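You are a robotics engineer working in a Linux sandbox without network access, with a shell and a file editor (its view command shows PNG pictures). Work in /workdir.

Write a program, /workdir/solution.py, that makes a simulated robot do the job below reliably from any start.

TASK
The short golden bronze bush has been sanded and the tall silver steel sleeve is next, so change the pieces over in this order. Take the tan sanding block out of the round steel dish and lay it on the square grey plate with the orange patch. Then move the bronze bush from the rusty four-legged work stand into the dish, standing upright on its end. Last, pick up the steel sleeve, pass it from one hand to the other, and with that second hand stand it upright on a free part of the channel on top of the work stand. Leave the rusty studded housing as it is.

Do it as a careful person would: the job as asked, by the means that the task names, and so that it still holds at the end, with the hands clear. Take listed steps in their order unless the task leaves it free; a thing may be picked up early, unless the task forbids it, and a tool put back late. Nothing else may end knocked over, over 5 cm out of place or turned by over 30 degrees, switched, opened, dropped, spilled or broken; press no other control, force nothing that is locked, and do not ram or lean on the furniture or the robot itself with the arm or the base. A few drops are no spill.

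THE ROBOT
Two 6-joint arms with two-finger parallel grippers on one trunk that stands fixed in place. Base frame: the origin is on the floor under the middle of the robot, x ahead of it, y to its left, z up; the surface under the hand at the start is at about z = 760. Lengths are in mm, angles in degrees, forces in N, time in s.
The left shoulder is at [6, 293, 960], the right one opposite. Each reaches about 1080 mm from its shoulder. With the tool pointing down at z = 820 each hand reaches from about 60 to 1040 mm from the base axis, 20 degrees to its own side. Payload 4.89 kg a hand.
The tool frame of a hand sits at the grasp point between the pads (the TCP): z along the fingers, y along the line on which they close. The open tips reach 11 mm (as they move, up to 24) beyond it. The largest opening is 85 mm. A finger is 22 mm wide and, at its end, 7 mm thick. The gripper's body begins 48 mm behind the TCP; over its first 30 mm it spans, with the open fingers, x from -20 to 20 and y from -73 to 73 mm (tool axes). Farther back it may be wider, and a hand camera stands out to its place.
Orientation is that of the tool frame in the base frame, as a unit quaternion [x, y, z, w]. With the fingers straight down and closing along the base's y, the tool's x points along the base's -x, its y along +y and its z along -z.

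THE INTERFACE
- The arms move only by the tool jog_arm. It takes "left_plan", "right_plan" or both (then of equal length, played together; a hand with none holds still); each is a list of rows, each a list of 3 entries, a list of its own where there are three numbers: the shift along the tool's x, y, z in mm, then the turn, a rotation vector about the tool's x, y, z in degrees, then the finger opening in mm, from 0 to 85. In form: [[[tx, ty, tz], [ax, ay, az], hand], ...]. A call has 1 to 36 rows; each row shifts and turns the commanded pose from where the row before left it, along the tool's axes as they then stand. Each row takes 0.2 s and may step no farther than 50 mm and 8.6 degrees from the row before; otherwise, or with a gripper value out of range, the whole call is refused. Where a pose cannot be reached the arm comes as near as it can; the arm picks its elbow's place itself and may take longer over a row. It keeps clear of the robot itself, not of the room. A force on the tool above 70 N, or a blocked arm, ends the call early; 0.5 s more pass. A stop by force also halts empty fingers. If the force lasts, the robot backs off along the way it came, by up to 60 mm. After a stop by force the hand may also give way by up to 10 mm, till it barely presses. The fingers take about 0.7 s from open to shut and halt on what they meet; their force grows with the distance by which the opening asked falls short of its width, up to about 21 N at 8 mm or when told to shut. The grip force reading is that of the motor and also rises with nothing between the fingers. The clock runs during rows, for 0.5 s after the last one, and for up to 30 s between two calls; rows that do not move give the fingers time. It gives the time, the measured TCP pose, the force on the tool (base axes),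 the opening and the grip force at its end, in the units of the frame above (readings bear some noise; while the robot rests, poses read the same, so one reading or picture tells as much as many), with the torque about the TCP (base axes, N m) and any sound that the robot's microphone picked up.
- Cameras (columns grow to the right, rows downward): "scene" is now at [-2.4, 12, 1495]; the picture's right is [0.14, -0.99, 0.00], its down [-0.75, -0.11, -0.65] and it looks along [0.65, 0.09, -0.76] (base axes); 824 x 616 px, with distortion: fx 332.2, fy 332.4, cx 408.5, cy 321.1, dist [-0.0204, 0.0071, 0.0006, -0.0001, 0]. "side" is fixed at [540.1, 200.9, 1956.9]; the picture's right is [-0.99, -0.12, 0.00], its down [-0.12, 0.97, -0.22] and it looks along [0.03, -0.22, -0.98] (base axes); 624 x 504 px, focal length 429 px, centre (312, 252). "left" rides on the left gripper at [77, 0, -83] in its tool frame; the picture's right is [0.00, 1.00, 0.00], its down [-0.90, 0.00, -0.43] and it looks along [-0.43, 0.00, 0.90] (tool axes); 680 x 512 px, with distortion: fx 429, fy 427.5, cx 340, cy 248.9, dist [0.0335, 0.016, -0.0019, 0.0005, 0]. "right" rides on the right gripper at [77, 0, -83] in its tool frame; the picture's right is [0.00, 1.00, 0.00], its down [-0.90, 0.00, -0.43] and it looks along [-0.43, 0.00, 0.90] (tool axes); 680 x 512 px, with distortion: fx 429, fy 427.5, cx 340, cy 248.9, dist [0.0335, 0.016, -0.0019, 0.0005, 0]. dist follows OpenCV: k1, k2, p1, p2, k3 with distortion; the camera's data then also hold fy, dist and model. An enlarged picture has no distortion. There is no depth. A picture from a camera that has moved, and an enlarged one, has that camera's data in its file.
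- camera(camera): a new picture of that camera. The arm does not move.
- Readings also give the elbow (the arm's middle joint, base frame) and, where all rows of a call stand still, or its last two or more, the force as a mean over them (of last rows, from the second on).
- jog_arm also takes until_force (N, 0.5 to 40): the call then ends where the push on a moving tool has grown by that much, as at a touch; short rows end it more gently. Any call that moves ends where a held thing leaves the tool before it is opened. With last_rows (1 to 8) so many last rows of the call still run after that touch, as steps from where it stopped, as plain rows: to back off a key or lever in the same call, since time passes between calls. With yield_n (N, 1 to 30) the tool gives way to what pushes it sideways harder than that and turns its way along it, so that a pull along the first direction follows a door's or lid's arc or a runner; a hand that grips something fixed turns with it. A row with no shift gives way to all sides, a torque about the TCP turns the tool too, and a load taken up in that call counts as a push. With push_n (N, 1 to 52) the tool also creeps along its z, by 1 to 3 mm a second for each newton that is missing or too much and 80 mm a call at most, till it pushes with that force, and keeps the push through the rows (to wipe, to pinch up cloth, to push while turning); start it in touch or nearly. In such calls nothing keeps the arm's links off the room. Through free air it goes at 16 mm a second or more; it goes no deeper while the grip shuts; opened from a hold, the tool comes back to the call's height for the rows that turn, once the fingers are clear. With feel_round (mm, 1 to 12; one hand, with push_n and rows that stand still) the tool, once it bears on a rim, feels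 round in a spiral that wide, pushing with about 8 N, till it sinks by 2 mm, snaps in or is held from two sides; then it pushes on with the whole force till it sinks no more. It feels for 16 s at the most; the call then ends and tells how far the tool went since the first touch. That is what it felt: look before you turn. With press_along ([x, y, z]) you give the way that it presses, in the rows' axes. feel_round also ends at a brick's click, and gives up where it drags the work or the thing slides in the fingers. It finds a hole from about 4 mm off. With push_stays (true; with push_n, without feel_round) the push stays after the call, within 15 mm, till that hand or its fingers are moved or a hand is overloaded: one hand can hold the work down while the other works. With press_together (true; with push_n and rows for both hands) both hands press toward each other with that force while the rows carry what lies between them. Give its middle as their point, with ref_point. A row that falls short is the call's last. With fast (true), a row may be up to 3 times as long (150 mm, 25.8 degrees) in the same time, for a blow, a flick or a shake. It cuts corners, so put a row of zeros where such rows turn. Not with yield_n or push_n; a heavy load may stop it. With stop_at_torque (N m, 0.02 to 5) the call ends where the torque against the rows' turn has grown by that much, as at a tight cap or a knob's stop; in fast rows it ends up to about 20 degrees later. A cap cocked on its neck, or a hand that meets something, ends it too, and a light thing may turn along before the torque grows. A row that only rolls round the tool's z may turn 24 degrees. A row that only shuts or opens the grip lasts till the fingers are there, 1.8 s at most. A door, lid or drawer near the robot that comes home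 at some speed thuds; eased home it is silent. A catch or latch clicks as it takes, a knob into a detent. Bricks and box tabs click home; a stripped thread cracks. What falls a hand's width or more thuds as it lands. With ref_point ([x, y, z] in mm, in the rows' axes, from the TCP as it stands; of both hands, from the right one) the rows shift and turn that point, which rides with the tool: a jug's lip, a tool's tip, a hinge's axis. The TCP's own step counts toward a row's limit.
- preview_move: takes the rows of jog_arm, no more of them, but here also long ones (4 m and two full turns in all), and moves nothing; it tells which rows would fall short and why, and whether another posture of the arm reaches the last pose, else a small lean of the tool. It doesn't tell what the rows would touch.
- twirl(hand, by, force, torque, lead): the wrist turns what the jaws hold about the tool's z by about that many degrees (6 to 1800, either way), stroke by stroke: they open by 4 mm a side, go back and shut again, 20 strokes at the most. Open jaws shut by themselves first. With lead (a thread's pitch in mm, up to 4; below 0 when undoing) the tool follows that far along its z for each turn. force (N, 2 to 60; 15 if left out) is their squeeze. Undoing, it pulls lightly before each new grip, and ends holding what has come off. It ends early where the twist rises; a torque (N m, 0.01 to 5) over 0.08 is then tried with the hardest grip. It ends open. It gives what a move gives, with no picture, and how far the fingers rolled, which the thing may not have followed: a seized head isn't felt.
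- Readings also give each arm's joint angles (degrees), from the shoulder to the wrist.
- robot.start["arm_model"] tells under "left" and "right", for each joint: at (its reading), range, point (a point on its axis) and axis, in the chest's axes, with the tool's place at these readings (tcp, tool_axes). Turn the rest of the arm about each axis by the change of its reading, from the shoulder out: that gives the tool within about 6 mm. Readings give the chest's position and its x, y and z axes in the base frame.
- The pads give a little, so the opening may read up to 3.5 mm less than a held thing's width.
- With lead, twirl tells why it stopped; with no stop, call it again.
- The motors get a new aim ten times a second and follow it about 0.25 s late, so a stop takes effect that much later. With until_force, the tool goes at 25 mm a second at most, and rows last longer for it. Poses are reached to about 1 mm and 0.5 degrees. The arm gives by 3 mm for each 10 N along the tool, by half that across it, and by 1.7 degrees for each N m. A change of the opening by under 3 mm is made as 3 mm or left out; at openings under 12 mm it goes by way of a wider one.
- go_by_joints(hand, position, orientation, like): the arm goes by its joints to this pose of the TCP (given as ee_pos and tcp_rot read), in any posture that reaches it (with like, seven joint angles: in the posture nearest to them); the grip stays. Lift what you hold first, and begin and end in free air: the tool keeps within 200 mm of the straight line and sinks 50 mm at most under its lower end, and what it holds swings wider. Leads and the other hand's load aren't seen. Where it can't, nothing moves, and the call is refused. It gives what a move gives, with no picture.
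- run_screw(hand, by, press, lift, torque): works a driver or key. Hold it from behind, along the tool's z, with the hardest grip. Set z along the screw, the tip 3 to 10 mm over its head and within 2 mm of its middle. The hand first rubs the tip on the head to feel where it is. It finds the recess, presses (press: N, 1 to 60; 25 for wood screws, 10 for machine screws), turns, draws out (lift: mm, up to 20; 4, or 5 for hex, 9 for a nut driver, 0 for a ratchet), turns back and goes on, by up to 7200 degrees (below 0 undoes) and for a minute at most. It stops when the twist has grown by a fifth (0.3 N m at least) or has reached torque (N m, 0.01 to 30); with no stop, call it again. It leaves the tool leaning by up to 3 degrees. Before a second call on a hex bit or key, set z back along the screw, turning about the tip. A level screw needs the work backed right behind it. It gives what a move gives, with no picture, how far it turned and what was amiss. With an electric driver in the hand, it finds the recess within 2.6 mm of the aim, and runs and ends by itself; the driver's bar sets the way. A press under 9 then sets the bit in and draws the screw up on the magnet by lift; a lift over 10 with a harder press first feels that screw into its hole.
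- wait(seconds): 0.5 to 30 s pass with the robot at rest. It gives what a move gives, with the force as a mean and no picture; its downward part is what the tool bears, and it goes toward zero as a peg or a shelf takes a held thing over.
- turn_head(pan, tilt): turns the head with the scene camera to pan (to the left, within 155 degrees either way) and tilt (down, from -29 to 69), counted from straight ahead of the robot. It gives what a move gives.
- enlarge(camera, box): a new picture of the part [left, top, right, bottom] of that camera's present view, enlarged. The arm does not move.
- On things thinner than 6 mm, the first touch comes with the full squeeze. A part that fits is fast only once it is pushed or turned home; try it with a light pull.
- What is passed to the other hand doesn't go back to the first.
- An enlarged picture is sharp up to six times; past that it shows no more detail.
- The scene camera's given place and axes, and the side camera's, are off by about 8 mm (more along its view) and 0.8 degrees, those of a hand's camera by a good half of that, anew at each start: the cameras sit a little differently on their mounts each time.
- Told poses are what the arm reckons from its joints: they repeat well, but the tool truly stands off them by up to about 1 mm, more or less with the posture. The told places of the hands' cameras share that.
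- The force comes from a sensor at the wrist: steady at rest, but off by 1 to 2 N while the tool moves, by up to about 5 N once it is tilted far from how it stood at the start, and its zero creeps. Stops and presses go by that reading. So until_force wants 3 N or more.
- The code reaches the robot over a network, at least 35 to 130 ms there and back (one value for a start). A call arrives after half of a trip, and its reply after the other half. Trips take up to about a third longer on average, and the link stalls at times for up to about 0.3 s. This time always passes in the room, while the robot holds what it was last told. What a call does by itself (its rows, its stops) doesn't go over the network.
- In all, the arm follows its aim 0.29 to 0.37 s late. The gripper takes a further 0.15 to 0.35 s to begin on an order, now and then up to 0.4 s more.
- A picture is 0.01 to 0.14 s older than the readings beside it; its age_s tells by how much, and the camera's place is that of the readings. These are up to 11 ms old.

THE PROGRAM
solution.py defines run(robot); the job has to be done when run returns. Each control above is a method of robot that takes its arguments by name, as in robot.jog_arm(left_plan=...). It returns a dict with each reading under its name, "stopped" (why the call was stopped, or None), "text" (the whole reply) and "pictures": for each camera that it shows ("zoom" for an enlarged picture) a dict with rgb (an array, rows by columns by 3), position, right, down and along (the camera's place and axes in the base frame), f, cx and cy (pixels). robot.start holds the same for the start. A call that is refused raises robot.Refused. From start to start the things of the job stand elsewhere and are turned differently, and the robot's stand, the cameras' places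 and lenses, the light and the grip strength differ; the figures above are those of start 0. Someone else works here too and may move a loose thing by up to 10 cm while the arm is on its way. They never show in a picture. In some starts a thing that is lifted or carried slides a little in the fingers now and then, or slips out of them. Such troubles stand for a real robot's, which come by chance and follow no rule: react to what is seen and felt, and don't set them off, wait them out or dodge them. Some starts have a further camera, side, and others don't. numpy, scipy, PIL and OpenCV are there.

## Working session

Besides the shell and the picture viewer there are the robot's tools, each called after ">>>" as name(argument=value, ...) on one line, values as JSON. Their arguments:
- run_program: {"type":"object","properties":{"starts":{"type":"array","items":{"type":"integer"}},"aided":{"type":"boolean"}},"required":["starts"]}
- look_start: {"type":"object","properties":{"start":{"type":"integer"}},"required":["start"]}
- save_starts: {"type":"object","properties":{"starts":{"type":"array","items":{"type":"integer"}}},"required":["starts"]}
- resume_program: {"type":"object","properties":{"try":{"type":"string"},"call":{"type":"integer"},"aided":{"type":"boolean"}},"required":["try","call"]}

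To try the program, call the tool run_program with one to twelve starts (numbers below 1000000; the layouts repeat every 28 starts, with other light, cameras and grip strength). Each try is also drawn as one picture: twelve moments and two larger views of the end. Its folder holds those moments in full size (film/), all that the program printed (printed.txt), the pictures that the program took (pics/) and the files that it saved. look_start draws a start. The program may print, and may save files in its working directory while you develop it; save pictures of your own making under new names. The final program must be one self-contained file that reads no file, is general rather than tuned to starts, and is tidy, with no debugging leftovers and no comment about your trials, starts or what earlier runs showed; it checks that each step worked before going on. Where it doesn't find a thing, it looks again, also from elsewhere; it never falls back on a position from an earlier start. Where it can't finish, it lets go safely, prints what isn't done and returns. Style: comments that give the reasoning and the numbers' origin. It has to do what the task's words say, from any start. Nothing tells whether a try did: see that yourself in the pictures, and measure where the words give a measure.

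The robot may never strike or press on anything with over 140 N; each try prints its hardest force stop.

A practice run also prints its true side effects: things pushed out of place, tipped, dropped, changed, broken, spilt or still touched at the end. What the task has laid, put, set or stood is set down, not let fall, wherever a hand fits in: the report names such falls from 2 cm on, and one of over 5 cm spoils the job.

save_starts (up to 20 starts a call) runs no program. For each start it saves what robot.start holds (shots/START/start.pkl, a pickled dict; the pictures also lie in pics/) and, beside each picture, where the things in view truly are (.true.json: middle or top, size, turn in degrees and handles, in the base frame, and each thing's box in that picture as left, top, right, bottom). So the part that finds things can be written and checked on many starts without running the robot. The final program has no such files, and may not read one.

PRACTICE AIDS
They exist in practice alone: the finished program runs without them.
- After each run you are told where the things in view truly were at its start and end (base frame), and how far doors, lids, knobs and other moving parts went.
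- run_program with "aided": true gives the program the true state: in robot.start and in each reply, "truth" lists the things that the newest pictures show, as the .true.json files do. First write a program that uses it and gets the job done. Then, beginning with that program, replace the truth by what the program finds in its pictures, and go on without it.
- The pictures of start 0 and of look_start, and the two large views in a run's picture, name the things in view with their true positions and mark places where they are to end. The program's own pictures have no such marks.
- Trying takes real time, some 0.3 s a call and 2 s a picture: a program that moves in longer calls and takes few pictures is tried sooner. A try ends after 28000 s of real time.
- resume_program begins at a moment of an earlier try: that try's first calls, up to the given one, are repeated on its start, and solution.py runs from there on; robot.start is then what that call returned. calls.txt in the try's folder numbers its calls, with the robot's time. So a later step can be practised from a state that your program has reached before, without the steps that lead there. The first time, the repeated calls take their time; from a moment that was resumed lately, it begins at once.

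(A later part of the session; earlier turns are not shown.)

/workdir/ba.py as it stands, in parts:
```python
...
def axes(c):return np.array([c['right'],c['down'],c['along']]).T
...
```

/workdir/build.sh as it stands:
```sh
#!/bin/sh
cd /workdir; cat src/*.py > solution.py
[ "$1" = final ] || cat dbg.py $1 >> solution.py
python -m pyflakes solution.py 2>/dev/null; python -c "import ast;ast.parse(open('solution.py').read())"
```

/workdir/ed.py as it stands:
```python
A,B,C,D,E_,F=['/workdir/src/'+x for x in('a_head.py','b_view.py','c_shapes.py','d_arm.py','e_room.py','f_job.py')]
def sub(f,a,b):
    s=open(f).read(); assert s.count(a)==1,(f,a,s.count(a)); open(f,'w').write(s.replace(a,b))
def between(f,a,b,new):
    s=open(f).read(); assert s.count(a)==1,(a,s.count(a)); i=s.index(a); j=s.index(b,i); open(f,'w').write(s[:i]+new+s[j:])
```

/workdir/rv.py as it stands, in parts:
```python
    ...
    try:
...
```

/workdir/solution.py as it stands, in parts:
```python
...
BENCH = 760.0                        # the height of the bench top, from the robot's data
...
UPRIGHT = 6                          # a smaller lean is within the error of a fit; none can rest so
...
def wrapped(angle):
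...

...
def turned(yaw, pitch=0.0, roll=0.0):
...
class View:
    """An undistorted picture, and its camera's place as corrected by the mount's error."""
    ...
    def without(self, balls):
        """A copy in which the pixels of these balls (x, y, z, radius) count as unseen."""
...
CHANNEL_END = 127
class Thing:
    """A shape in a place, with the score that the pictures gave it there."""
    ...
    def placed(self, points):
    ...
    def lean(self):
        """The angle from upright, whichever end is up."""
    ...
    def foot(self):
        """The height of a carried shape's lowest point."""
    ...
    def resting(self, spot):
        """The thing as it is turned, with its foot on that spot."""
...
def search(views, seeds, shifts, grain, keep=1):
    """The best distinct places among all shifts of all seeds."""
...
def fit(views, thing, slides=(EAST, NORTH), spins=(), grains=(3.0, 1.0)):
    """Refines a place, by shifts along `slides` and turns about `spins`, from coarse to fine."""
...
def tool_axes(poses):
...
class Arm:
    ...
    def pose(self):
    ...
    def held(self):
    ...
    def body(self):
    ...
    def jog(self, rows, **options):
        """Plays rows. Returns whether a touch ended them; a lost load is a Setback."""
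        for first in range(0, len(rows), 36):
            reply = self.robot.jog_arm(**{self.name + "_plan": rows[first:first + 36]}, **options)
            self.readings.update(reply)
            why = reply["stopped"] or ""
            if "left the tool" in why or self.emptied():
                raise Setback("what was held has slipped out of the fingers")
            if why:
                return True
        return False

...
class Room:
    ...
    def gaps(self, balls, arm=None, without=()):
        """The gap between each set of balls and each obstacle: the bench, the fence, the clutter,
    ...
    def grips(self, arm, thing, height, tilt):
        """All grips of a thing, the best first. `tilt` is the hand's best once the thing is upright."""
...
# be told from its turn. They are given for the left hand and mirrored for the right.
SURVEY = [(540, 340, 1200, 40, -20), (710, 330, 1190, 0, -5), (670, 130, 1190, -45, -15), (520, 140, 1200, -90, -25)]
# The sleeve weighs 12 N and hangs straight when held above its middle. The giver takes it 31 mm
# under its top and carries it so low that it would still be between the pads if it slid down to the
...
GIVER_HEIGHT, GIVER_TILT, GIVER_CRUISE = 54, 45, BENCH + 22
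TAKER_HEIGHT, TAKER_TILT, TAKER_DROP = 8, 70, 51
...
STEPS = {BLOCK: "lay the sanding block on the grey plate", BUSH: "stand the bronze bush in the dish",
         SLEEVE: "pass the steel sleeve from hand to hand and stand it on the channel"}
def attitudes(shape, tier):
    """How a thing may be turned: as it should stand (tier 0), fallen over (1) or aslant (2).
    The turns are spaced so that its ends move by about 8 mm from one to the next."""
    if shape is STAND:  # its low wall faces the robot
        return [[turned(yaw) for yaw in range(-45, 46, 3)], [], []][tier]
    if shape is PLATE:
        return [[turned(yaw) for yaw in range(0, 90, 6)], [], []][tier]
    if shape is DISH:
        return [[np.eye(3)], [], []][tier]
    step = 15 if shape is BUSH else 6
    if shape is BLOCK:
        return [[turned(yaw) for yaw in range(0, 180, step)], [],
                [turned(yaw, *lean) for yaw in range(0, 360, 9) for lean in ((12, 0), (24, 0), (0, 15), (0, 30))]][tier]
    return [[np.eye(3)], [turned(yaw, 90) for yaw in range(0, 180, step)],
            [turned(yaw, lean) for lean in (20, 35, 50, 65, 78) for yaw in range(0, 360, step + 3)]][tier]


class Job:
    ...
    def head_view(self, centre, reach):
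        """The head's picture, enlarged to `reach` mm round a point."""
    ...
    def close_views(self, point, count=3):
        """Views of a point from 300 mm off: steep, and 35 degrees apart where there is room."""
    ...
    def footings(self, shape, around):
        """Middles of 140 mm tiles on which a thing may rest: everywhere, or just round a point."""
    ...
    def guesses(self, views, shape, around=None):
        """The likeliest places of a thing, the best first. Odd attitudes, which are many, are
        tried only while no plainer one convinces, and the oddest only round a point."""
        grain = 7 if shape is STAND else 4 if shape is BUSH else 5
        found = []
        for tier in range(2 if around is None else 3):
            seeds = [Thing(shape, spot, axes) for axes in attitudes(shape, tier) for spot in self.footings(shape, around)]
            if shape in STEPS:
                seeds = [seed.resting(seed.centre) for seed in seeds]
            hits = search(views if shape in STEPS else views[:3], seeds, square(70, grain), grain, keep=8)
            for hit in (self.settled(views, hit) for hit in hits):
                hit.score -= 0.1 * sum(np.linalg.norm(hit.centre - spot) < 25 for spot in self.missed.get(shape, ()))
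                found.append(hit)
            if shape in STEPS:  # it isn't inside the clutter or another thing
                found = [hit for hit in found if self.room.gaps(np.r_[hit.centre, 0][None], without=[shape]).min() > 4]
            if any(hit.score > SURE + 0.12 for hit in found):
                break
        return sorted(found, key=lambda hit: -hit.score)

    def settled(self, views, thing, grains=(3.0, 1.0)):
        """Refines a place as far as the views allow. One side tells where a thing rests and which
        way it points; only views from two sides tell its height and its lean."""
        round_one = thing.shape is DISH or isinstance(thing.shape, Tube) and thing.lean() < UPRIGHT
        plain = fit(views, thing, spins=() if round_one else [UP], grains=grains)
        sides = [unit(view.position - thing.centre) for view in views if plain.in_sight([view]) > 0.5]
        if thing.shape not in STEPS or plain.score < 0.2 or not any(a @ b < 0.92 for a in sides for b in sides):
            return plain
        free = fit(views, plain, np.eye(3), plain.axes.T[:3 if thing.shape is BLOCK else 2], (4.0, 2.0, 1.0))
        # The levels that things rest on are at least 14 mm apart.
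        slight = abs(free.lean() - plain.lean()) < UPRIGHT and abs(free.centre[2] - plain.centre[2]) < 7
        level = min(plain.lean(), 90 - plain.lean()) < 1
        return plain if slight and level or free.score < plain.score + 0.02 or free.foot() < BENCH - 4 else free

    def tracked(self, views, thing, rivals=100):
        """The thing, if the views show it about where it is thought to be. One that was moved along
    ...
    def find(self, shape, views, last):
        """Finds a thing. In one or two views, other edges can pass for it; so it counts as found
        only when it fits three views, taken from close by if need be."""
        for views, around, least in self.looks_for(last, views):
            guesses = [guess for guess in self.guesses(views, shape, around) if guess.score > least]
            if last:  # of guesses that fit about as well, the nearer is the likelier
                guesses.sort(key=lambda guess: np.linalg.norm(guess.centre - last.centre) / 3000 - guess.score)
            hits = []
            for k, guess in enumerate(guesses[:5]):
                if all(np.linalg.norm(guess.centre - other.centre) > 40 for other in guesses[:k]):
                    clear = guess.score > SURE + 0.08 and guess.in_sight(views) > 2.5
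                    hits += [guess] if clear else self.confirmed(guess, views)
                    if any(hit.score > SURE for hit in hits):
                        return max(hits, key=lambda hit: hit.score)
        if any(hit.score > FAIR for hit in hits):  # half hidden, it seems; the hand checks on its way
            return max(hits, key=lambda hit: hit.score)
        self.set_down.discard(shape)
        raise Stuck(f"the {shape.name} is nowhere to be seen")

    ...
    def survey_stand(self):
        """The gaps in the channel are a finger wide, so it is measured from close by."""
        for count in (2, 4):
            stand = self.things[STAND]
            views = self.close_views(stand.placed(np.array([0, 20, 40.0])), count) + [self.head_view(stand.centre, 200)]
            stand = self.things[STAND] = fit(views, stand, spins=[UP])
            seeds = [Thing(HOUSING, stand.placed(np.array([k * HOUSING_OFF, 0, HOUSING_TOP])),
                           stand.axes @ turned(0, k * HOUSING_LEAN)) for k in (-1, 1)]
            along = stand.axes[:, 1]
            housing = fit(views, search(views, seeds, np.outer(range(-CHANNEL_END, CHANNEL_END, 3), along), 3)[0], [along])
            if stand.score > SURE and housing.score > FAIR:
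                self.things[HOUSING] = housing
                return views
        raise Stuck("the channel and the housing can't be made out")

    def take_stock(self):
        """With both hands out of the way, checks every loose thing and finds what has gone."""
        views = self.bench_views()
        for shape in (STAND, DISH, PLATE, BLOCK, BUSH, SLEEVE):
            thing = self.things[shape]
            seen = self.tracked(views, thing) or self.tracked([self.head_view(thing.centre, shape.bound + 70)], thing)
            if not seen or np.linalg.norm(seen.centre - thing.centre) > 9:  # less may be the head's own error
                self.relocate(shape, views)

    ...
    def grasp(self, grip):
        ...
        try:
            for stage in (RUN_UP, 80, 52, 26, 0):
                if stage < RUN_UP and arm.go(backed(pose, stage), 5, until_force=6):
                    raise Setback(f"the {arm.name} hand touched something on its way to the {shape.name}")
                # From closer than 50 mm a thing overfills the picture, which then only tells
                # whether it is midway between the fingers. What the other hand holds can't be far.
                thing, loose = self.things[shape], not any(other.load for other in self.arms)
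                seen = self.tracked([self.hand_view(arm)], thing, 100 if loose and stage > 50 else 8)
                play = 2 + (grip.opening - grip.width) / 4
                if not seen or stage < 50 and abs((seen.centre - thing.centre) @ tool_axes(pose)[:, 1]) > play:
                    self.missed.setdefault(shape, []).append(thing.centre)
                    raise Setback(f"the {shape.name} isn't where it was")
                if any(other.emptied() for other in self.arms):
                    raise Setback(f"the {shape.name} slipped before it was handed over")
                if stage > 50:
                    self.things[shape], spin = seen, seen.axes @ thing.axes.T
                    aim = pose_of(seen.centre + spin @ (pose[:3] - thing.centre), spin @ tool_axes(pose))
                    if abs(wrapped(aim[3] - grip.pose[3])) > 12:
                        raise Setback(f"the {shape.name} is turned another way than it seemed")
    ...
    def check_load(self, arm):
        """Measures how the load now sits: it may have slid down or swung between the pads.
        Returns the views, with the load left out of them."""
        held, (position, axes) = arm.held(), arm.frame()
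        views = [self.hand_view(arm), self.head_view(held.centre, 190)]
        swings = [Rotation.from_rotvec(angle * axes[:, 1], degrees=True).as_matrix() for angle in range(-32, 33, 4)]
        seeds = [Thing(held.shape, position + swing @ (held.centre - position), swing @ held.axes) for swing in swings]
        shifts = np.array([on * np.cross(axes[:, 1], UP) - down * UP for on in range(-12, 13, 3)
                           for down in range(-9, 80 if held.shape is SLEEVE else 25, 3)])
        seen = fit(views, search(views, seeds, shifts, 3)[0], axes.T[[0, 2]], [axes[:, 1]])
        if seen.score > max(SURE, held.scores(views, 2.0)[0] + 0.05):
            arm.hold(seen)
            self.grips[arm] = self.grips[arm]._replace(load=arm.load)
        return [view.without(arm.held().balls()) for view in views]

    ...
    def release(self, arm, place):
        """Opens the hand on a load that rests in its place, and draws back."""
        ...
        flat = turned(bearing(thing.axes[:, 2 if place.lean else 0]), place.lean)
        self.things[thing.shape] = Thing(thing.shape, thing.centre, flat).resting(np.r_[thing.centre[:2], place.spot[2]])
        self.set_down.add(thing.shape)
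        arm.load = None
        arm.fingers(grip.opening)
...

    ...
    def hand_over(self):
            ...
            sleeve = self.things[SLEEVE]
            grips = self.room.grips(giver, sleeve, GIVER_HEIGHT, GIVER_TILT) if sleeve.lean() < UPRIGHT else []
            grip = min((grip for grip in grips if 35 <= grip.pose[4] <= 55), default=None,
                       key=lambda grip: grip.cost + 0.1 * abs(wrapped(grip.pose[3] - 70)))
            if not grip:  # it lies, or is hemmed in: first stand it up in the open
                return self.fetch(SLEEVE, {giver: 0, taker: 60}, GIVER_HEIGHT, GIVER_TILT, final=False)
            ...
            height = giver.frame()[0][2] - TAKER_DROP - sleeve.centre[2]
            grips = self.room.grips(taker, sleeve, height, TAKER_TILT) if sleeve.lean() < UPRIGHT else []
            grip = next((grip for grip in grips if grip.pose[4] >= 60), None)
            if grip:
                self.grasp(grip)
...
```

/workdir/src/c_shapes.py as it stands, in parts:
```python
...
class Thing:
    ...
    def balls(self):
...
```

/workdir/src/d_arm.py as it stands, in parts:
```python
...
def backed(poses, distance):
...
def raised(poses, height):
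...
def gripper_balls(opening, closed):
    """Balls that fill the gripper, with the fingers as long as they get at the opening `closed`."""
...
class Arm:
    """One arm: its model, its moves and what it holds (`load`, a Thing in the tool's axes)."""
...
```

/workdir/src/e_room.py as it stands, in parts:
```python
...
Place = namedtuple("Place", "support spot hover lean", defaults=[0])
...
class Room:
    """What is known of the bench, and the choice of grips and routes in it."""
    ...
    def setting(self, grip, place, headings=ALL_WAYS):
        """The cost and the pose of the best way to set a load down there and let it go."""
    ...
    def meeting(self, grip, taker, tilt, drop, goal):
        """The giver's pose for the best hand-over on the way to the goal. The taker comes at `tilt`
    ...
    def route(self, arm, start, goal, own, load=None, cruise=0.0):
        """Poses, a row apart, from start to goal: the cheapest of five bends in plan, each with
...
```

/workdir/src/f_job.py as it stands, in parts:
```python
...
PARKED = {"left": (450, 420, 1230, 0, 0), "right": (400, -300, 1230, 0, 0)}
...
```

```bash
cd /workdir && cat > tidy_f.py <<'EOF'
from ed import *
sub(F,"""SURVEY = [(540, 340, 1200, 40, -20), (710, 330, 1190, 0, -5), (670, 130, 1190, -45, -15), (520, 140, 1200, -90, -25)]""",
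"""SURVEY = [(540, 340, 1200, 40, -20), (710, 330, 1190, 0, -5),
          (670, 130, 1190, -45, -15), (520, 140, 1200, -90, -25)]""")
sub(F,"""        return [[turned(yaw) for yaw in range(0, 180, step)], [],
                [turned(yaw, *lean) for yaw in range(0, 360, 9) for lean in ((12, 0), (24, 0), (0, 15), (0, 30))]][tier]
""","""        leans = (12, 0), (24, 0), (0, 15), (0, 30)
        return [[turned(yaw) for yaw in range(0, 180, step)], [],
                [turned(yaw, *lean) for yaw in range(0, 360, 9) for lean in leans]][tier]
""")
sub(F,"""        self.readings.update(reply)
        return View(reply["pictures"][key], self.mounts[camera]).without(np.vstack([arm.body() for arm in self.arms]))
""","""        self.readings.update(reply)
        arms = np.vstack([arm.body() for arm in self.arms])
        return View(reply["pictures"][key], self.mounts[camera]).without(arms)
""")
sub(F,"""            seeds = [Thing(shape, spot, axes) for axes in attitudes(shape, tier) for spot in self.footings(shape, around)]
""","""            seeds = [Thing(shape, spot, axes) for axes in attitudes(shape, tier) for spot in spots]
""")
sub(F,"""        found = []
        for tier in""","""        spots, missed, found = self.footings(shape, around), self.missed.get(shape, ()), []
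        for tier in""")
sub(F,"""                hit.score -= 0.1 * sum(np.linalg.norm(hit.centre - spot) < 25 for spot in self.missed.get(shape, ()))
""","""                hit.score -= 0.1 * sum(np.linalg.norm(hit.centre - spot) < 25 for spot in missed)
""")
sub(F,"""                found = [hit for hit in found if self.room.gaps(np.r_[hit.centre, 0][None], without=[shape]).min() > 4]
""","""                found = [hit for hit in found
                         if self.room.gaps(np.r_[hit.centre, 0][None], without=[shape]).min() > 4]
""")
sub(F,"""        if thing.shape not in STEPS or plain.score < 0.2 or not any(a @ b < 0.92 for a in sides for b in sides):
            return plain
""","""        two_sides = any(a @ b < 0.92 for a in sides for b in sides)  # 23 degrees apart
        if thing.shape not in STEPS or plain.score < 0.2 or not two_sides:
            return plain
""")
sub(F,"""        return plain if slight and level or free.score < plain.score + 0.02 or free.foot() < BENCH - 4 else free
""","""        better = free.score >= plain.score + 0.02 and free.foot() >= BENCH - 4
        return free if better and not (slight and level) else plain
""")
sub(F,"""            if last:  # of guesses that fit about as well, the nearer is the likelier
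                guesses.sort(key=lambda guess: np.linalg.norm(guess.centre - last.centre) / 3000 - guess.score)
""","""            if last:  # of guesses that fit about as well, the nearer is the likelier
                guesses.sort(key=lambda hit: np.linalg.norm(hit.centre - last.centre) / 3000 - hit.score)
""")
sub(F,"""            views = self.close_views(stand.placed(np.array([0, 20, 40.0])), count) + [self.head_view(stand.centre, 200)]
""","""            views = self.close_views(stand.placed(np.array([0, 20, 40.0])), count)
            views.append(self.head_view(stand.centre, 200))
""")
sub(F,"""            housing = fit(views, search(views, seeds, np.outer(range(-CHANNEL_END, CHANNEL_END, 3), along), 3)[0], [along])
""","""            shifts = np.outer(range(-CHANNEL_END, CHANNEL_END, 3), along)
            housing = fit(views, search(views, seeds, shifts, 3)[0], [along])
""")
sub(F,"""            seen = self.tracked(views, thing) or self.tracked([self.head_view(thing.centre, shape.bound + 70)], thing)
            if not seen or np.linalg.norm(seen.centre - thing.centre) > 9:  # less may be the head's own error
""","""            seen = (self.tracked(views, thing)
                    or self.tracked([self.head_view(thing.centre, shape.bound + 70)], thing))
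            if not seen or np.linalg.norm(seen.centre - thing.centre) > 9:  # less may be the head's error
""")
sub(F,"""                play = 2 + (grip.opening - grip.width) / 4
                if not seen or stage < 50 and abs((seen.centre - thing.centre) @ tool_axes(pose)[:, 1]) > play:
""","""                across, play = tool_axes(pose)[:, 1], 2 + (grip.opening - grip.width) / 4
                if not seen or stage < 50 and abs((seen.centre - thing.centre) @ across) > play:
""")
sub(F,"""        swings = [Rotation.from_rotvec(angle * axes[:, 1], degrees=True).as_matrix() for angle in range(-32, 33, 4)]
        seeds = [Thing(held.shape, position + swing @ (held.centre - position), swing @ held.axes) for swing in swings]
""","""        swings = Rotation.from_rotvec(np.outer(range(-32, 33, 4), axes[:, 1]), degrees=True).as_matrix()
        seeds = [Thing(held.shape, position + swing @ (held.centre - position), swing @ held.axes)
                 for swing in swings]
""")
sub(F,"""        self.things[thing.shape] = Thing(thing.shape, thing.centre, flat).resting(np.r_[thing.centre[:2], place.spot[2]])
""","""        spot = np.r_[thing.centre[:2], place.spot[2]]
        self.things[thing.shape] = Thing(thing.shape, spot, flat).resting(spot)
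""")
sub(F,"""            grips = self.room.grips(giver, sleeve, GIVER_HEIGHT, GIVER_TILT) if sleeve.lean() < UPRIGHT else []
            grip = min((grip for grip in grips if 35 <= grip.pose[4] <= 55), default=None,
                       key=lambda grip: grip.cost + 0.1 * abs(wrapped(grip.pose[3] - 70)))
""","""            grips = self.room.grips(giver, sleeve, GIVER_HEIGHT, GIVER_TILT)
            grip = min((grip for grip in grips if sleeve.lean() < UPRIGHT and 35 <= grip.pose[4] <= 55),
                       key=lambda grip: grip.cost + 0.1 * abs(wrapped(grip.pose[3] - 70)), default=None)
""")
sub(F,"""            grips = self.room.grips(taker, sleeve, height, TAKER_TILT) if sleeve.lean() < UPRIGHT else []
            grip = next((grip for grip in grips if grip.pose[4] >= 60), None)
""","""            grips = self.room.grips(taker, sleeve, height, TAKER_TILT)
            grip = next((grip for grip in grips if sleeve.lean() < UPRIGHT and grip.pose[4] >= 60), None)
""")
EOF
python tidy_f.py && ./build.sh final && awk 'length>110{print FILENAME": "FNR": "length}' solution.py; wc -l solution.py
python - <<'EOF'
import ast,collections
src=open('/workdir/solution.py').read(); t=ast.parse(src)
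loads=collections.Counter()
for n in ast.walk(t):
    if isinstance(n,ast.Name) and isinstance(n.ctx,ast.Load): loads[n.id]+=1
    if isinstance(n,ast.Attribute) and isinstance(n.ctx,ast.Load): loads[n.attr]+=1
for n in ast.walk(t):
    if isinstance(n,(ast.FunctionDef,ast.ClassDef)) and not loads[n.name] and not n.name.startswith('__'): print('unused def',n.name)
    if isinstance(n,ast.Attribute) and isinstance(n.ctx,ast.Store) and not loads[n.attr]: print('unused attr',n.attr)
    if isinstance(n,(ast.Import,ast.ImportFrom)):
        for a in n.names:
            if not loads[a.asname or a.name]: print('unused import',a.name)
for n in t.body:
    if isinstance(n,ast.Assign):
        for m in ast.walk(n):
            if isinstance(m,ast.Name) and isinstance(m.ctx,ast.Store) and not loads[m.id]: print('unused const',m.id)
for f in ast.walk(t):
    if isinstance(f,ast.FunctionDef):
        L={m.id for m in ast.walk(f) if isinstance(m,ast.Name) and isinstance(m.ctx,ast.Load)}
        S={m.id for m in ast.walk(f) if isinstance(m,ast.Name) and isinstance(m.ctx,ast.Store)}|{a.arg for a in f.args.args}
        u=S-L-{'_','self'}
        if u: print(f.name,u)
EOF
cat rp.py; cat dbg.py | head -80
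```

```text
1513 solution.py
unused def run
outline {'eye'}
skin {'eye'}
from rv import *
def mkroom(run, things, poses):
    rd={}
    def setp(n,p,w=85):
        p=np.array(p,float); rd[n+'_ee_pos']=p[:3]; rd[n+'_tcp_rot']=Rotation.from_matrix(tool_axes(p)).as_quat(); rd[n+'_gripper_width']=w
    for n,p in {**PARKED,**poses}.items(): setp(n,p)
    arms=[Arm(None,rd,n) for n in('left','right')]
    room=Room(arms); c,room.bare,room.fence=pickle.load(open(f'/workdir/runs/{run}/clutter.pkl','rb'))
    room.clutter=np.repeat(c.astype(np.float32),2,axis=2)
    for sh,c,yaw,*lean in things: room.things[sh]=Thing(sh,c,turned(yaw,*lean))
    return room,arms,setp


# ---- development logging (not part of the final program)
import time as _time, pickle as _pickle, traceback as _tb
np.set_printoptions(precision=1, suppress=True, linewidth=200)
_LOG = open('log.txt', 'w')
_J = []
def _l(*a):
    print(f"[{_J[0].readings['time_s']:6.1f}]" if _J else '', *a, file=_LOG, flush=True)
def _t(t):
    return 'None' if t is None else f"{t.shape.name.split()[-1]}{t.centre} lean{t.lean():.0f} yaw{bearing(t.axes[:, 2 if t.lean() > 6 and t.shape is not BLOCK else 0]):.0f} s{t.score:.2f}"
def _wrap(cls, name, show):
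    f = getattr(cls, name)
    def g(self, *a, **k):
        t = _time.process_time()
        try:
            r = f(self, *a, **k)
        except Exception as e:
            _l(name, 'RAISED', repr(e)); raise
        s = show(self, r, *a, **k)
        if s: _l(name, s, f'({_time.process_time() - t:.1f}s)' if _time.process_time() - t > 1 else '')
        return r
    setattr(cls, name, g)
_lv = []
def _view(s, r, cam, reply, key):
    _lv[:] = _lv[-1:] + [r]
    _pickle.dump(dict(key=key, cam=cam, pos=r.told[0], hiding=np.vstack([a.body() for a in s.arms]), time=s.readings['time_s']), _VF); _VF.flush()
_VF = open('views.pkl', 'wb')
_wrap(Job, 'view', _view)
_wrap(Job, 'guesses', lambda s, r, v, sh, around=None: f"{len(v)}v {around} " + ' | '.join(_t(t) for t in r[:3]))
_settled = Job.settled
def _s2(self, *a, **k):
    _last[:] = _last[-1], _settled(self, *a, **k); return _last[-1]
_last = [None]
Job.settled = _s2
_wrap(Job, 'tracked', lambda s, r, v, t, *a: f"{len(v)}v {'OK' if r else 'NO'} {_t(_last[-2])} d{_last[-2].centre - t.centre} vis{t.in_sight(v):.1f} far{_last[-1].score:.2f}@{np.linalg.norm(_last[-1].centre - t.centre):.0f}")
_wrap(Job, 'check_load', lambda s, r, arm: f"{_t(arm.held())} in tool {arm.load.centre} s{arm.held().scores(_lv[-2:], 2.0)[0]:.2f}")
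_wrap(Job, 'survey_stand', lambda s, r: _pickle.dump(s.mounts, open('mounts.pkl', 'wb')) or f"{_t(s.things[STAND])} {_t(s.things[HOUSING])} mounts {s.mounts}")
_wrap(Room, 'map_clutter', lambda s, r: (_pickle.dump((s.clutter[:, :, ::2].astype(np.float16), s.bare, s.fence), open('clutter.pkl', 'wb')), 'ok')[1])
_wrap(Room, 'grips', lambda s, r, arm, *a: f"{arm.name} {len(r)} " + ' | '.join(f"{g.cost:.0f} {g.pose[3:]} o{g.opening:.0f}" for g in r[:3]))
_wrap(Room, 'meeting', lambda s, r, *a: f"{r}")
_wrap(Room, 'route', lambda s, r, arm, a, b, own, load=None, cruise=0: f"{arm.name} {len(r)} rows to {b} gap {s.gaps(arm.balls(r, own), arm, [load.shape] if load else []).min(-1)[::max(1, len(r) // 8)].round()}" + (f" via {r[::max(1, len(r) // 6), :3].round().astype(int).tolist()}" if load else ''))
_wrap(Arm, 'jog', lambda s, r, rows, **k: f"{s.name} {len(rows)} {s.pose()} w{s.width():.1f} F{np.array(s.readings[s.name + '_ft_force'])} {(s.readings['stopped'] or '')[:60]}")
_g = Job.grasp
def _g2(self, grip):
    _l('GRASP', grip.arm.name, grip.load.shape.name, f'{grip.cost:.0f}', grip.pose, grip.opening, grip.width, round(grip.hoist)); return _g(self, grip)
Job.grasp = _g2
_i = Job.__init__
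def _i2(self, robot):
    _i(self, robot); _J.append(self)
Job.__init__ = _i2
_st = Setback.__init__
def _st2(self, *a):
    _l('SETBACK', *a); _st(self, *a)
Setback.__init__ = _st2
_wrap(Job, 'plan', lambda s, r, *a, **k: f"{r[0].cost:.0f} {r[1].support and r[1].support.name} {r[1].spot} lean{r[1].lean}")
```

```bash
cd /workdir && head -20 rv.py; ls runs | tail -12; cat > cmp.py <<'EOF'
import sys, types, glob, pickle, numpy as np
def load(d):
    m=types.ModuleType(d); exec(''.join(open(f).read() for f in sorted(glob.glob(d+'/*.py'))), m.__dict__); return m
run=sorted(glob.glob('runs/023_start2*'))[0]
out=[]
for d in ('src_v4','src'):
    M=load(d); rd={}
    def setp(n,p,w=85):
        p=np.array(p,float); rd[n+'_ee_pos']=p[:3]; rd[n+'_tcp_rot']=M.Rotation.from_matrix(M.tool_axes(p)).as_quat(); rd[n+'_gripper_width']=w
    for n,p in M.PARKED.items(): setp(n,p)
    arms=[M.Arm(None,rd,n) for n in('left','right')]
    room=M.Room(arms); c,room.bare,room.fence=pickle.load(open(f'{run}/clutter.pkl','rb'))
    room.clutter=np.repeat(c.astype(np.float32),2,axis=2)
    for sh,c,yaw in ((M.STAND,(930,60,965),15),(M.DISH,(560,30,774),0),(M.PLATE,(466,-277,774),47),(M.SLEEVE,(650,-250,845),0),(M.BLOCK,(560,30,793),20)): room.things[sh]=M.Thing(sh,c,M.turned(yaw))
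    r=[]
    g=room.grips(arms[1],room.things[M.SLEEVE],54,45)[0]; r.append(g.pose)
    m=room.meeting(g,arms[0],70,51,np.array([930,120,965.])); r.append(m)
    r.append(room.route(arms[1],arms[1].pose(),M.backed(g.pose,110),M.gripper_balls(85,85)))
    r.append(room.route(arms[1],M.raised(g.pose,18),m,np.vstack([M.gripper_balls(40,40),g.load.balls()]),g.load,782))
    g=room.grips(arms[1],room.things[M.BLOCK],0,-15)[0]; r.append(g.pose)
    p=room.setting(g,M.Place(M.PLATE,room.things[M.PLATE].centre,28))[1]
    r.append(room.route(arms[1],M.raised(g.pose,18),M.raised(p,28),np.vstack([M.gripper_balls(62,62),g.load.balls()]),g.load,802))
    out.append(r)
for a,b in zip(*out): print(a.shape,b.shape,np.abs(a-b).max() if a.shape==b.shape else 'DIFF')
EOF
python cmp.py
```

```text
from t_common import *
import pickle,os
from numpy import array
def rviews(run):
    d=f'/workdir/runs/{run}';recs=[];f=open(d+'/views.pkl','rb')
    try:
        while 1: recs.append(pickle.load(f))
    except EOFError: pass
    files=[x for x in sorted(glob.glob(d+'/pics/*.png'),key=lambda x:int(os.path.basename(x).split('_')[0])) if not os.path.basename(x).startswith('000')]
    if os.path.exists(d+'/mounts.pkl'): m=pickle.load(open(d+'/mounts.pkl','rb'))
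    else:
        s=[l for l in open(d+'/log.txt') if 'mounts' in l][0];m=eval(s[s.index('{'):s.index('}')+1])
    out=[]
    for r,x in zip(recs,files):
        assert x.endswith(r['key']+'.png'),(x,r['key'])
        r['file']=x;r['get']=lambda r=r,x=x:View(load(x),m[r['cam']]).without(r['hiding']);out.append(r)
    return out,m
def at(R,t,cam=None): return [r['get']() for r in R if abs(r['time']-t)<0.6 and cam in(None,r['cam'])]
021_start24
021_start26
022_start20
022_start21
022_start22
022_start26
023_start11
023_start20
023_start21
023_start24
023_start26
023_start9
(5,) (5,) 0.0
(5,) (5,) 0.0
(9, 5) (9, 5) 0.0
(29, 5) (29, 5) 0.0
(5,) (5,) 0.0
(15, 5) (15, 5) 0.0
```

```bash
cd /workdir && cat mkinj.sh; cat inj_now.py; ls runs/023_start24
```

```text
#!/bin/sh
cd /workdir; sed "s/__PLAN__/$1/" inj.py > inj_now.py; ./build.sh inj_now.py

# ---- practice only: lets go of things part-way through a carry
_PLAN = [('block',None,0.25,0.8),('bush',None,0.1,0.9),('sleeve','right',0.25,0.95)]
_tr = Job.carry
def _tr2(self, arm, goal, cruise=0.0):
    if not hasattr(self, '_todo'):
        key = int(abs(self.robot.start['left_ee_pos'][0] * 10 + self.robot.start['right_ee_pos'][1] * 70))
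        self._rng = np.random.default_rng(key)
        self._todo = [(s, a, self._rng.uniform(lo, hi)) for s, a, lo, hi in _PLAN]
    for item in self._todo:
        if arm.load and item[0] in arm.load.shape.name and item[1] in (None, arm.name):
            self._todo.remove(item)
            arm.go(raised(arm.pose(), 18), 5)
            own = np.vstack([gripper_balls(arm.width(), arm.width()), arm.load.balls()])
            r = self.room.route(arm, arm.pose(), goal, own, arm.load, cruise)
            d = np.cumsum(np.linalg.norm(np.diff(np.vstack([arm.pose(), r])[:, :3], axis=0), axis=1))
            arm.follow(r[:int(np.searchsorted(d, item[2] * d[-1])) + 1])
            _l('INJECT', item, _t(arm.held())); print('INJECT', item[0], arm.held().centre)
            z = [[0, 0, 0], [0, 0, 0]]
            self.robot.jog_arm(**{arm.name + '_plan': [z + [arm.width() + 9]] * 5})
            self.readings.update(self.robot.jog_arm(**{arm.name + '_plan': [z + [0]] * 2}))
            raise Setback('let go for practice')
    return _tr(self, arm, goal, cruise)
Job.carry = _tr2
calls.txt
clutter.pkl
film
film.png
log.txt
mounts.pkl
pics
printed.txt
solution.py
views.pkl
```

```bash
cd /workdir && ./build.sh inj_now.py && tail -3 solution.py
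```

```text
            raise Setback('let go for practice')
    return _tr(self, arm, goal, cruise)
Job.carry = _tr2
```

>>> run_program(starts=[24,26])

```text
start 24: the program ran to its end; ended at 502 s after 256 calls; force stops 0; side effects: none; picture: runs/024_start24/film.png
truly, at the start (base frame, mm): sanding block middle [580.0, 0.0, 793.0], turned -90.0 degrees; motor base plate middle [444.0, -402.0, 767.0], turned -92.0 degrees; bronze bush middle [933.0, 107.0, 990.0], turned -90.0 degrees; nut dish top [580.0, 0.0, 774.0], turned -90.0 degrees; shaft sleeve middle [533.0, 422.0, 845.0], turned -11.0 degrees; lattice gate middle [576.0, -686.0, 1183.0], turned to 0.0 degrees (shut 32.0, open -35.0)
truly, at the end (base frame, mm): sanding block middle [440.0, -402.0, 789.0], turned -140.0 degrees; motor base plate middle [444.0, -402.0, 767.0], turned -92.0 degrees; bronze bush middle [582.0, -2.0, 799.0], turned -86.0 degrees; nut dish top [580.0, 0.0, 774.0], turned -90.0 degrees; shaft sleeve middle [932.0, 108.0, 1050.0], turned 46.0 degrees; lattice gate middle [576.0, -686.0, 1183.0], turned to 0.0 degrees (shut 32.0, open -35.0); slatted gate leaf middle [464.0, -741.0, 1186.0], turned to 0.0 degrees (shut 0.0, open 170.0)
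truly, parts that move: lattice gate turns from 32 (shut) to -35 (open) degrees: 0 at the start, 0 to 0 on the way, 0 at the end; slatted gate leaf turns from 0 (shut) to 170 (open) degrees: 0 at the start, 0 to 0 on the way, 0 at the end
INJECT block [547.1 -95.8 837.4]
Trying again: let go for practice.
Trying again: what was held has slipped out of the fingers.
INJECT bush [698.5  34.8 854.5]
Trying again: let go for practice.
Trying again: the bronze bush isn't where it was.
INJECT sleeve [641.7 170.3 881. ]
Trying again: let go for practice.
Done: the block is on the plate, the bush in the dish and the sleeve on the channel.

start 26: the program ran to its end; ended at 498 s after 248 calls; force stops 0; side effects: shaft sleeve tipped; bush tipped; shaft sleeve was dropped, not set down; picture: runs/024_start26/film.png
truly, at the start (base frame, mm): sanding block middle [530.0, 100.0, 793.0], turned -90.0 degrees; motor base plate middle [437.0, -248.0, 767.0], turned -25.0 degrees; bronze bush middle [883.0, 207.0, 990.0], turned -90.0 degrees; nut dish top [530.0, 100.0, 774.0], turned -90.0 degrees; shaft sleeve middle [464.0, 409.0, 845.0], turned 45.0 degrees; work stand channel top [901.0, 140.0, 965.0], turned -75.0 degrees
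truly, at the end (base frame, mm): sanding block middle [433.0, -254.0, 789.0], turned -90.0 degrees; motor base plate middle [437.0, -248.0, 767.0], turned -25.0 degrees; bronze bush middle [527.0, 99.0, 799.0], turned 98.0 degrees; nut dish top [529.0, 100.0, 774.0], turned -90.0 degrees; shaft sleeve middle [726.0, 253.0, 780.0], turned 137.0 degrees; work stand channel top [902.0, 140.0, 965.0], turned -75.0 degrees; steel parts dish middle [529.0, 100.0, 781.0], turned -90.0 degrees; short bearing housing middle [661.0, 471.0, 794.0], turned -42.0 degrees; lattice gate middle [527.0, -586.0, 1183.0], turned to 0.0 degrees (shut 32.0, open -35.0); tall bearing housing middle [794.0, 414.0, 819.0], turned -65.0 degrees; slatted gate leaf middle [414.0, -641.0, 1186.0], turned to 0.0 degrees (shut 0.0, open 170.0); rust flake middle [771.0, 36.0, 761.0], turned 44.0 degrees; steel work stand middle [920.0, 142.0, 892.0], turned -75.0 degrees; studded suction housing middle [923.0, 103.0, 1022.0], turned -87.0 degrees
truly, parts that move: lattice gate turns from 32 (shut) to -35 (open) degrees: 0 at the start, 0 to 0 on the way, 0 at the end; slatted gate leaf turns from 0 (shut) to 170 (open) degrees: 0 at the start, 0 to 0 on the way, 0 at the end
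INJECT block [504.   10.7 836.7]
Trying again: let go for practice.
INJECT bush [ 738.7  163.7 1008.2]
Trying again: let go for practice.
Trying again: what was held has slipped out of the fingers.
Trying again: the steel sleeve didn't come to rest at the right height.
Trying again: the steel sleeve slid in the fingers or touched something.
Trying again: the left hand fell short of its aim.
Trying again: the left hand fell short of its aim.
Trying again: the left hand fell short of its aim.
Trying again: the left hand fell short of its aim.
Trying again: the left hand fell short of its aim.
Trying again: the left hand fell short of its aim.
Can't finish: too many tries went wrong.
Not done: pass the steel sleeve from hand to hand and stand it on the channel.
The left hand isn't clear yet: the left hand fell short of its aim.
The left hand isn't clear yet: the left hand fell short of its aim.
The left hand isn't clear yet: the left hand fell short of its aim.
```

```bash
cd /workdir && cat lg.sh; grep -n "GRASP left steel\|GRASP right steel" runs/024_start26/log.txt; ./lg.sh 024_start26 330 XXX 230 | tail -120
```

```text
#!/bin/sh
# lg.sh RUN [from-time] : compact log
awk -v t=${2:-0} '{s=$0; sub(/^\[ */,"",s); if (s+0>=t) print}' /workdir/runs/$1/log.txt | grep -v -E "${3:-route (left|right) [0-9]+ rows to \[ *4[05]0\.}" | sed 's/  */ /g; s/\[ /[/g' | cut -c1-${4:-260}
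224:[ 332.7] GRASP right steel sleeve 5 [462.2 403.4 904.7  70.   45. ] 85 40 0
265:[ 404.2] GRASP left steel sleeve 91 [561.  330.6 789.5 329.7 -30. ] 85 40 0
[332.7] tracked 2v OK plate[436.4 -249.8 774. ] lean0 yaw66 s0.53 d[-0.1 -0. 0. ] vis1.4 far0.53@0 
[332.7] tracked 2v OK block[432.1 -254.1 789. ] lean0 yaw-90 s0.62 d[-1.5 -8.1 0. ] vis1.4 far0.55@3 
[332.7] tracked 2v OK bush[526.5 97.8 799. ] lean0 yaw-40 s0.61 d[-2. -0. 0.] vis2.0 far0.61@2 
[332.7] tracked 2v OK sleeve[463. 408.6 845. ] lean0 yaw0 s0.64 d[-1.1 -0.1 0. ] vis1.0 far0.64@1 
[332.7] grips right 720 5 [60. 45.] o85 | 5 [50. 45.] o85 | 5 [70. 45.] o85 
[332.7] meeting [687.5 98.5 939.7 105. 45. ] 
[332.7] GRASP right steel sleeve 5 [462.2 403.4 904.7 70. 45. ] 85 40 0
[332.7] route right 19 rows to [435.5 330.3 982.4 70. 45. ] gap [100. 96. 70. 65. 75. 68. 66. 65. 69. 72.] 
[339.2] jog right 19 [434.3 329. 977.8 70.2 44.4] w85.0 F[0.1 4.2 -0.6] 
[339.2] tracked 1v OK sleeve[463.8 406.6 845. ] lean0 yaw0 s0.76 d[-0.3 -2.1 0. ] vis1.0 far0.76@2 
[341.4] jog right 6 [442.8 347.7 960.6 69.8 44.9] w85.0 F[-0.3 3.6 -0.7] 
[341.4] tracked 1v OK sleeve[464.4 407.9 845. ] lean0 yaw0 s0.77 d[0.7 1.2 0. ] vis1.0 far0.77@1 
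[343.6] jog right 6 [450.3 367.6 941.3 70.2 45.1] w85.0 F[0. 4.2 -0.2] 
[343.6] tracked 1v OK sleeve[464.3 407.2 845. ] lean0 yaw0 s0.74 d[-0.2 -0.7 0. ] vis1.0 far0.74@1 
[345.8] jog right 6 [455.7 385.5 923.5 69.6 45. ] w85.0 F[-0.5 3.7 -0.6] 
[345.8] tracked 1v OK sleeve[464.6 407.6 845. ] lean0 yaw0 s0.81 d[0.3 0.4 0. ] vis1.0 far0.71@5 
[348.0] jog right 6 [461.6 401.9 904.7 70.3 45.2] w85.0 F[0.1 4.3 -0.1] 
[348.0] tracked 1v OK sleeve[464.4 407.5 845. ] lean0 yaw0 s0.73 d[0.2 0.3 0. ] vis1.0 far0.66@4 
[350.7] jog right 2 [461.8 402. 904.7 70.3 45.4] w40.0 F[-1.1 4.5 -0.2] 
[352.4] jog right 4 [462.6 401.6 922.2 70.3 44.8] w40.0 F[-0.2 4.5 -12. ] 
[352.4] route right 16 rows to [687.5 98.5 939.7 105. 45. ] gap [36. 39. 39. 39. 39. 37. 35. 39.] via [[472, 389, 937], [500, 351, 940], [529, 312, 940], [558, 273, 940], [587, 235, 940], [615, 196, 940], [644, 157, 940], [673, 11
[354.6] SETBACK what was held has slipped out of the fingers
[354.6] jog RAISED Setback('what was held has slipped out of the fingers')
[362.8] jog right 10 [513.1 297.5 1028.2 78.7 45.3] w0.0 F[0.1 4.3 -1. ] 
[362.8] route right 18 rows to [400. -300. 1230. 0. 0.] gap [80. 79. 69. 65. 66. 66. 73. 94. 100.] 
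[367.2] jog right 18 [400.8 -300.2 1229.8 0.1 0. ] w0.0 F[-0.3 0. 0.5] 
[369.3] jog right 2 [401. -300.4 1229.8 -0. 0. ] w85.0 F[-0.7 0.1 0.4] 
[369.3] guesses 2v None sleeve[541.5 343.1 780. ] lean90 yaw150 s0.61 | sleeve[591.8 373.3 780. ] lean90 yaw150 s0.45 | sleeve[950. 176.7 780. ] lean90 yaw106 s0.42 (20.4s)
[369.3] route left 8 rows to [573.4 343.1 971.5 0. -25. ] gap [100. 100. 100. 100. 100. 84. 100. 100.] 
[392.4] jog left 8 [573.8 343.2 970.9 0.1 -25.1] w85.0 F[-1.2 0.1 -0.1] 
[392.4] route left 8 rows to [471.8 273.4 947.2 45. 15. ] gap [100. 85. 85. 100. 100. 100. 100. 100.] 
[395.1] jog left 9 [471.7 274.5 947.4 45. 15. ] w85.0 F[-0.4 -0.6 -0.2] 
[395.1] route left 8 rows to [567.1 247.8 947.2 105. 15. ] gap [100. 100. 95. 87. 79. 87. 100. 81.] 
[397.7] jog left 8 [565.9 247. 946.9 104.8 15.1] w85.0 F[-1.2 -0.5 -0.1] 
[397.7] guesses 3v [541.5 343.1 780. ] sleeve[556.3 333.4 780. ] lean90 yaw150 s0.64 | sleeve[561.9 353.7 780. ] lean90 yaw166 s0.37 | sleeve[562.9 357.8 780. ] lean90 yaw168 s0.35 (2.6s)
[397.7] route left 15 rows to [450. 420. 1230. 0. 0.] gap [100. 81. 81. 92. 100. 100. 100. 100. 100. 100. 100. 100. 100. 100. 100.] 
[404.2] jog left 15 [450.2 420.3 1229.9 -0.1 0.2] w85.0 F[-0.4 -1.4 -0.4] 
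[404.2] tracked 2v OK stand[900.5 140. 965. ] lean0 yaw15 s0.65 d[0.4 -0.8 0. ] vis2.0 far0.65@1 
[404.2] tracked 2v OK dish[527.6 99. 774. ] lean0 yaw0 s0.61 d[-1.3 0.6 0. ] vis2.0 far0.61@1 
[404.2] tracked 2v OK plate[436.4 -249.9 774. ] lean0 yaw66 s0.53 d[-0. -0.1 0. ] vis1.4 far0.53@0 
[404.2] tracked 2v OK block[432.2 -254.2 789. ] lean0 yaw-90 s0.62 d[-1.5 -8.1 0. ] vis1.4 far0.55@3 
[404.2] tracked 2v OK bush[526.5 97.6 799. ] lean0 yaw-40 s0.61 d[-2. -0.3 0. ] vis2.0 far0.61@2 
[404.2] tracked 2v OK sleeve[553.1 336.7 780. ] lean90 yaw-30 s0.57 d[-3.2 3.3 0. ] vis1.1 far0.62@18 
[404.2] grips right 0 
[404.2] grips right 0 
[404.2] grips left 366 31 [329.7 -30. ] o85 | 32 [329.7 -25. ] o85 | 32 [329.7 -20. ] o85 
[404.2] plan 91 None [590. 280. 760.] lean0 (1.9s)
[404.2] GRASP left steel sleeve 91 [561. 330.6 789.5 329.7 -30. ] 85 40 0
[404.2] route left 11 rows to [608.5 302.9 884.8 329.7 -30. ] gap [100. 100. 100. 100. 100. 85. 100. 98. 77. 87. 56.] 
[410.5] jog left 11 [607.6 303.2 884.1 -30.1 -30.3] w85.0 F[-1.1 0.1 -0.2] 
[410.5] tracked 1v OK sleeve[558.9 342.1 780. ] lean90 yaw-27 s0.69 d[2.6 8.7 0. ] vis1.0 far0.65@2 
[412.9] jog left 7 [599.6 322.1 858.9 -26.8 -29.9] w85.0 F[-1. -0.2 -0.5] 
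[412.9] tracked 1v OK sleeve[558.6 342.3 780. ] lean90 yaw-27 s0.65 d[-0.3 0.2 0. ] vis1.0 far0.64@2 
[415.2] jog left 6 [586.9 327.8 834.4 -26.8 -29.9] w85.0 F[-1.2 -0.4 0.6] 
[415.2] tracked 1v OK sleeve[561.5 341.4 780. ] lean90 yaw-26 s0.65 d[2.9 -0.9 0. ] vis1.0 far0.65@1 
[417.3] jog left 5 [578.5 332.9 812.1 -26.3 -29.7] w85.0 F[-1.2 0.3 -0.4] 
[417.3] tracked 1v OK sleeve[554.9 345.1 780. ] lean90 yaw-26 s0.72 d[-6.6 3.7 0. ] vis1.0 far0.69@11 
[419.5] jog left 6 [565.7 339.1 789.2 -26.3 -29.9] w85.0 F[-1. 0. -0.1] 
[419.5] tracked 1v OK sleeve[556.7 333.2 780. ] lean90 yaw-28 s0.66 d[-4.9 -8.2 0. ] vis1.0 far0.66@10 
[422.4] jog left 2 [566.7 339.7 790.9 -26.4 -30.4] w39.7 F[0.8 2.5 2.2] 
[422.4] plan 91 None [590. 280. 760.] lean0 
[424.0] jog left 4 [565.9 339. 807.5 -26.4 -30.3] w39.7 F[-2.4 0. -11.9] 
[424.0] route left 21 rows to [581.8 275.2 875.5 30. 60. ] gap [36. 41. 35. 42. 37. 36. 33. 38. 42. 42. 29.] via [[566, 337, 823], [569, 328, 842], [571, 319, 862], [573, 310, 866], [576, 300, 876], [578, 291, 890], [580, 281, 890
[429.3] jog left 14 [575.9 297.3 876.1 11.1 29. ] w39.2 F[1. -0.7 -12.3] 
[431.3] jog left 6 [582.3 278.1 884.7 27.5 56. ] w39.2 F[1.1 -0.6 -13.2] 
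[432.5] jog left 1 [581.4 275.4 875.6 30. 60.3] w39.2 F[1.4 -0.2 -12.8] 
[432.5] check_load sleeve[585.5 277.8 874.5] lean3 yaw30 s0.00 in tool [-1.3 0. 4.7] s0.56 
[434.1] jog left 2 [585.6 277.3 875.8 29.8 63. ] w39.2 F[1.7 -0.5 -13.5] 
[435.8] jog left 4 [585.9 277.7 856.3 30. 62.9] w39.2 F[1. 0. -12.9] 
[435.8] check_load sleeve[603. 287.6 778.9] lean8 yaw-151 s0.00 in tool [59.9 0.2 52.9] s0.41 
[442.8] jog left 29 [582.2 274.7 911.7 30.1 55.2] w39.2 F[1.7 0. -13.7] 
[444.8] jog left 6 [581.7 274.6 942.3 30. 55.3] w39.2 F[1.4 -0.1 -13.6] 
[444.8] SETBACK the steel sleeve didn't come to rest at the right height
[448.4] check_load sleeve[576.4 271.7 853.6] lean24 yaw30 s0.00 in tool [76.3 0.2 45.5] s0.45 
[448.4] plan 91 None [446. 280. 760.] lean0 
[450.5] jog left 4 [582.1 275. 960. 30. 55.3] w39.2 F[2.1 0.6 -13.5] 
[450.5] route left 13 rows to [446.2 249.9 953.5 90. 79. ] gap [32. 32. 31. 31. 31. 31. 31. 31. 32. 32. 33. 33. 29.] via [[572, 273, 960], [551, 269, 960], [530, 265, 960], [509, 261, 960], [488, 258, 960], [467, 254, 960], [446, 
[453.6] jog left 13 [535.5 266.8 960.6 50.4 63. ] w39.2 F[0.8 -0.4 -13.4] stopped in row 6 (left hand): the force on the tool changed 
[453.6] check_load sleeve[539.2 271.4 872. ] lean16 yaw51 s0.00 in tool [76.3 0.2 45.5] s0.22 
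[453.6] SETBACK the steel sleeve slid in the fingers or touched something
[457.7] check_load sleeve[539.4 271.3 871.7] lean16 yaw51 s0.00 in tool [76.3 0.2 45.5] s0.23 
[457.7] plan 91 None [446. 280. 760.] lean0 
[459.8] jog left 4 [535.3 266.5 977.9 50.4 63. ] w39.2 F[0.7 0.5 -13.3] 
[459.8] route left 9 rows to [446.2 249.9 953.5 90. 79. ] gap [36. 33. 33. 33. 34. 34. 35. 35. 29.] via [[526, 265, 965], [517, 263, 962], [506, 261, 962], [496, 259, 962], [486, 257, 962], [476, 255, 962], [466, 254, 962], [456, 
[461.6] jog left 9 [526.1 264.9 965.2 54.7 64.7] w39.2 F[1.2 0.2 -13.5] 
[461.6] SETBACK the left hand fell short of its aim
[465.2] check_load sleeve[540.1 284.7 874.4] lean8 yaw-126 s0.00 in tool [71.6 0.2 60.9] s0.41 
[465.2] plan 91 None [446. 280. 760.] lean0 
[467.3] jog left 4 [526.2 265.2 983. 54.6 64.6] w39.2 F[1.1 0.2 -14.1] 
[467.3] route left 8 rows to [446.2 267.9 963.2 90. 57.1] gap [43. 34. 30. 30. 29. 29. 29. 29.] via [[517, 266, 975], [507, 266, 967], [497, 266, 963], [487, 267, 963], [477, 267, 963], [467, 267, 963], [456, 268, 963], [446, 268,
[468.4] jog left 8 [526.2 265.1 983. 54.6 64.6] w39.2 F[1.2 0.1 -14. ] 
[468.4] SETBACK the left hand fell short of its aim
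[472.0] check_load sleeve[540.2 285. 892.2] lean8 yaw-126 s0.00 in tool [71.6 0.2 60.9] s0.43 
[472.0] plan 91 None [446. 280. 760.] lean0 
[473.5] jog left 4 [525.8 264.8 984.5 54.6 64.7] w39.2 F[0.9 0.6 -14.1] 
[473.5] SETBACK the left hand fell short of its aim
[477.1] check_load sleeve[539.9 284.9 893.6] lean8 yaw-126 s0.00 in tool [71.6 0.2 60.9] s0.42 
[477.1] plan 91 None [446. 280. 760.] lean0 
[478.6] jog left 4 [525.8 264.8 984.4 54.5 64.7] w39.2 F[0.8 0.2 -13.9] 
[478.6] SETBACK the left hand fell short of its aim
[482.2] check_load sleeve[539.9 284.8 893.6] lean8 yaw-126 s0.00 in tool [71.6 0.2 60.9] s0.42 
[482.2] plan 91 None [446. 280. 760.] lean0 
[483.7] jog left 4 [525.8 264.8 984.4 54.5 64.7] w39.2 F[1. 0.3 -13.8] 
[483.7] SETBACK the left hand fell short of its aim
[487.3] check_load sleeve[539.9 284.8 893.6] lean8 yaw-126 s0.00 in tool [71.6 0.2 60.9] s0.43 
[487.3] plan 91 None [446. 280. 760.] lean0 
[488.8] jog left 4 [525.8 264.8 984.4 54.5 64.7] w39.2 F[0.9 -0.1 -13.9] 
[488.8] SETBACK the left hand fell short of its aim
[488.8] plan 91 None [446. 280. 760.] lean0 
[489.8] jog left 4 [525.8 264.8 984.4 54.5 64.7] w39.2 F[0.6 0.1 -13.8] 
[489.8] SETBACK the left hand fell short of its aim
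[489.8] plan 91 None [446. 280. 760.] lean0 
[490.9] jog left 4 [525.8 264.8 984.4 54.5 64.7] w39.2 F[0.9 0.3 -13.8] 
[490.9] SETBACK the left hand fell short of its aim
[493.9] jog left 11 [525.9 265.1 931.9 54.5 64.7] w39.2 F[1.2 0.1 -13.2] 
[495.5] jog left 2 [528.5 265.7 930.3 54.9 65.6] w62.7 F[12.6 0.2 -15.9] 
[496.5] jog left 9 [530.2 266.3 930.4 54.9 65.4] w63.2 F[12.2 -1.9 -14.4] stopped in row 1 (left hand): the force on the tool changed 
[496.5] route left 17 rows to [450. 420. 1230. 0. 0.] gap [8. 12. 44. 89. 100. 100. 100. 100. 100.] 
[497.8] jog left 17 [529.6 266.2 934.8 55.3 65.8] w62.1 F[59.3 -4.6 1. ] 
[497.8] SETBACK the left hand fell short of its aim
```

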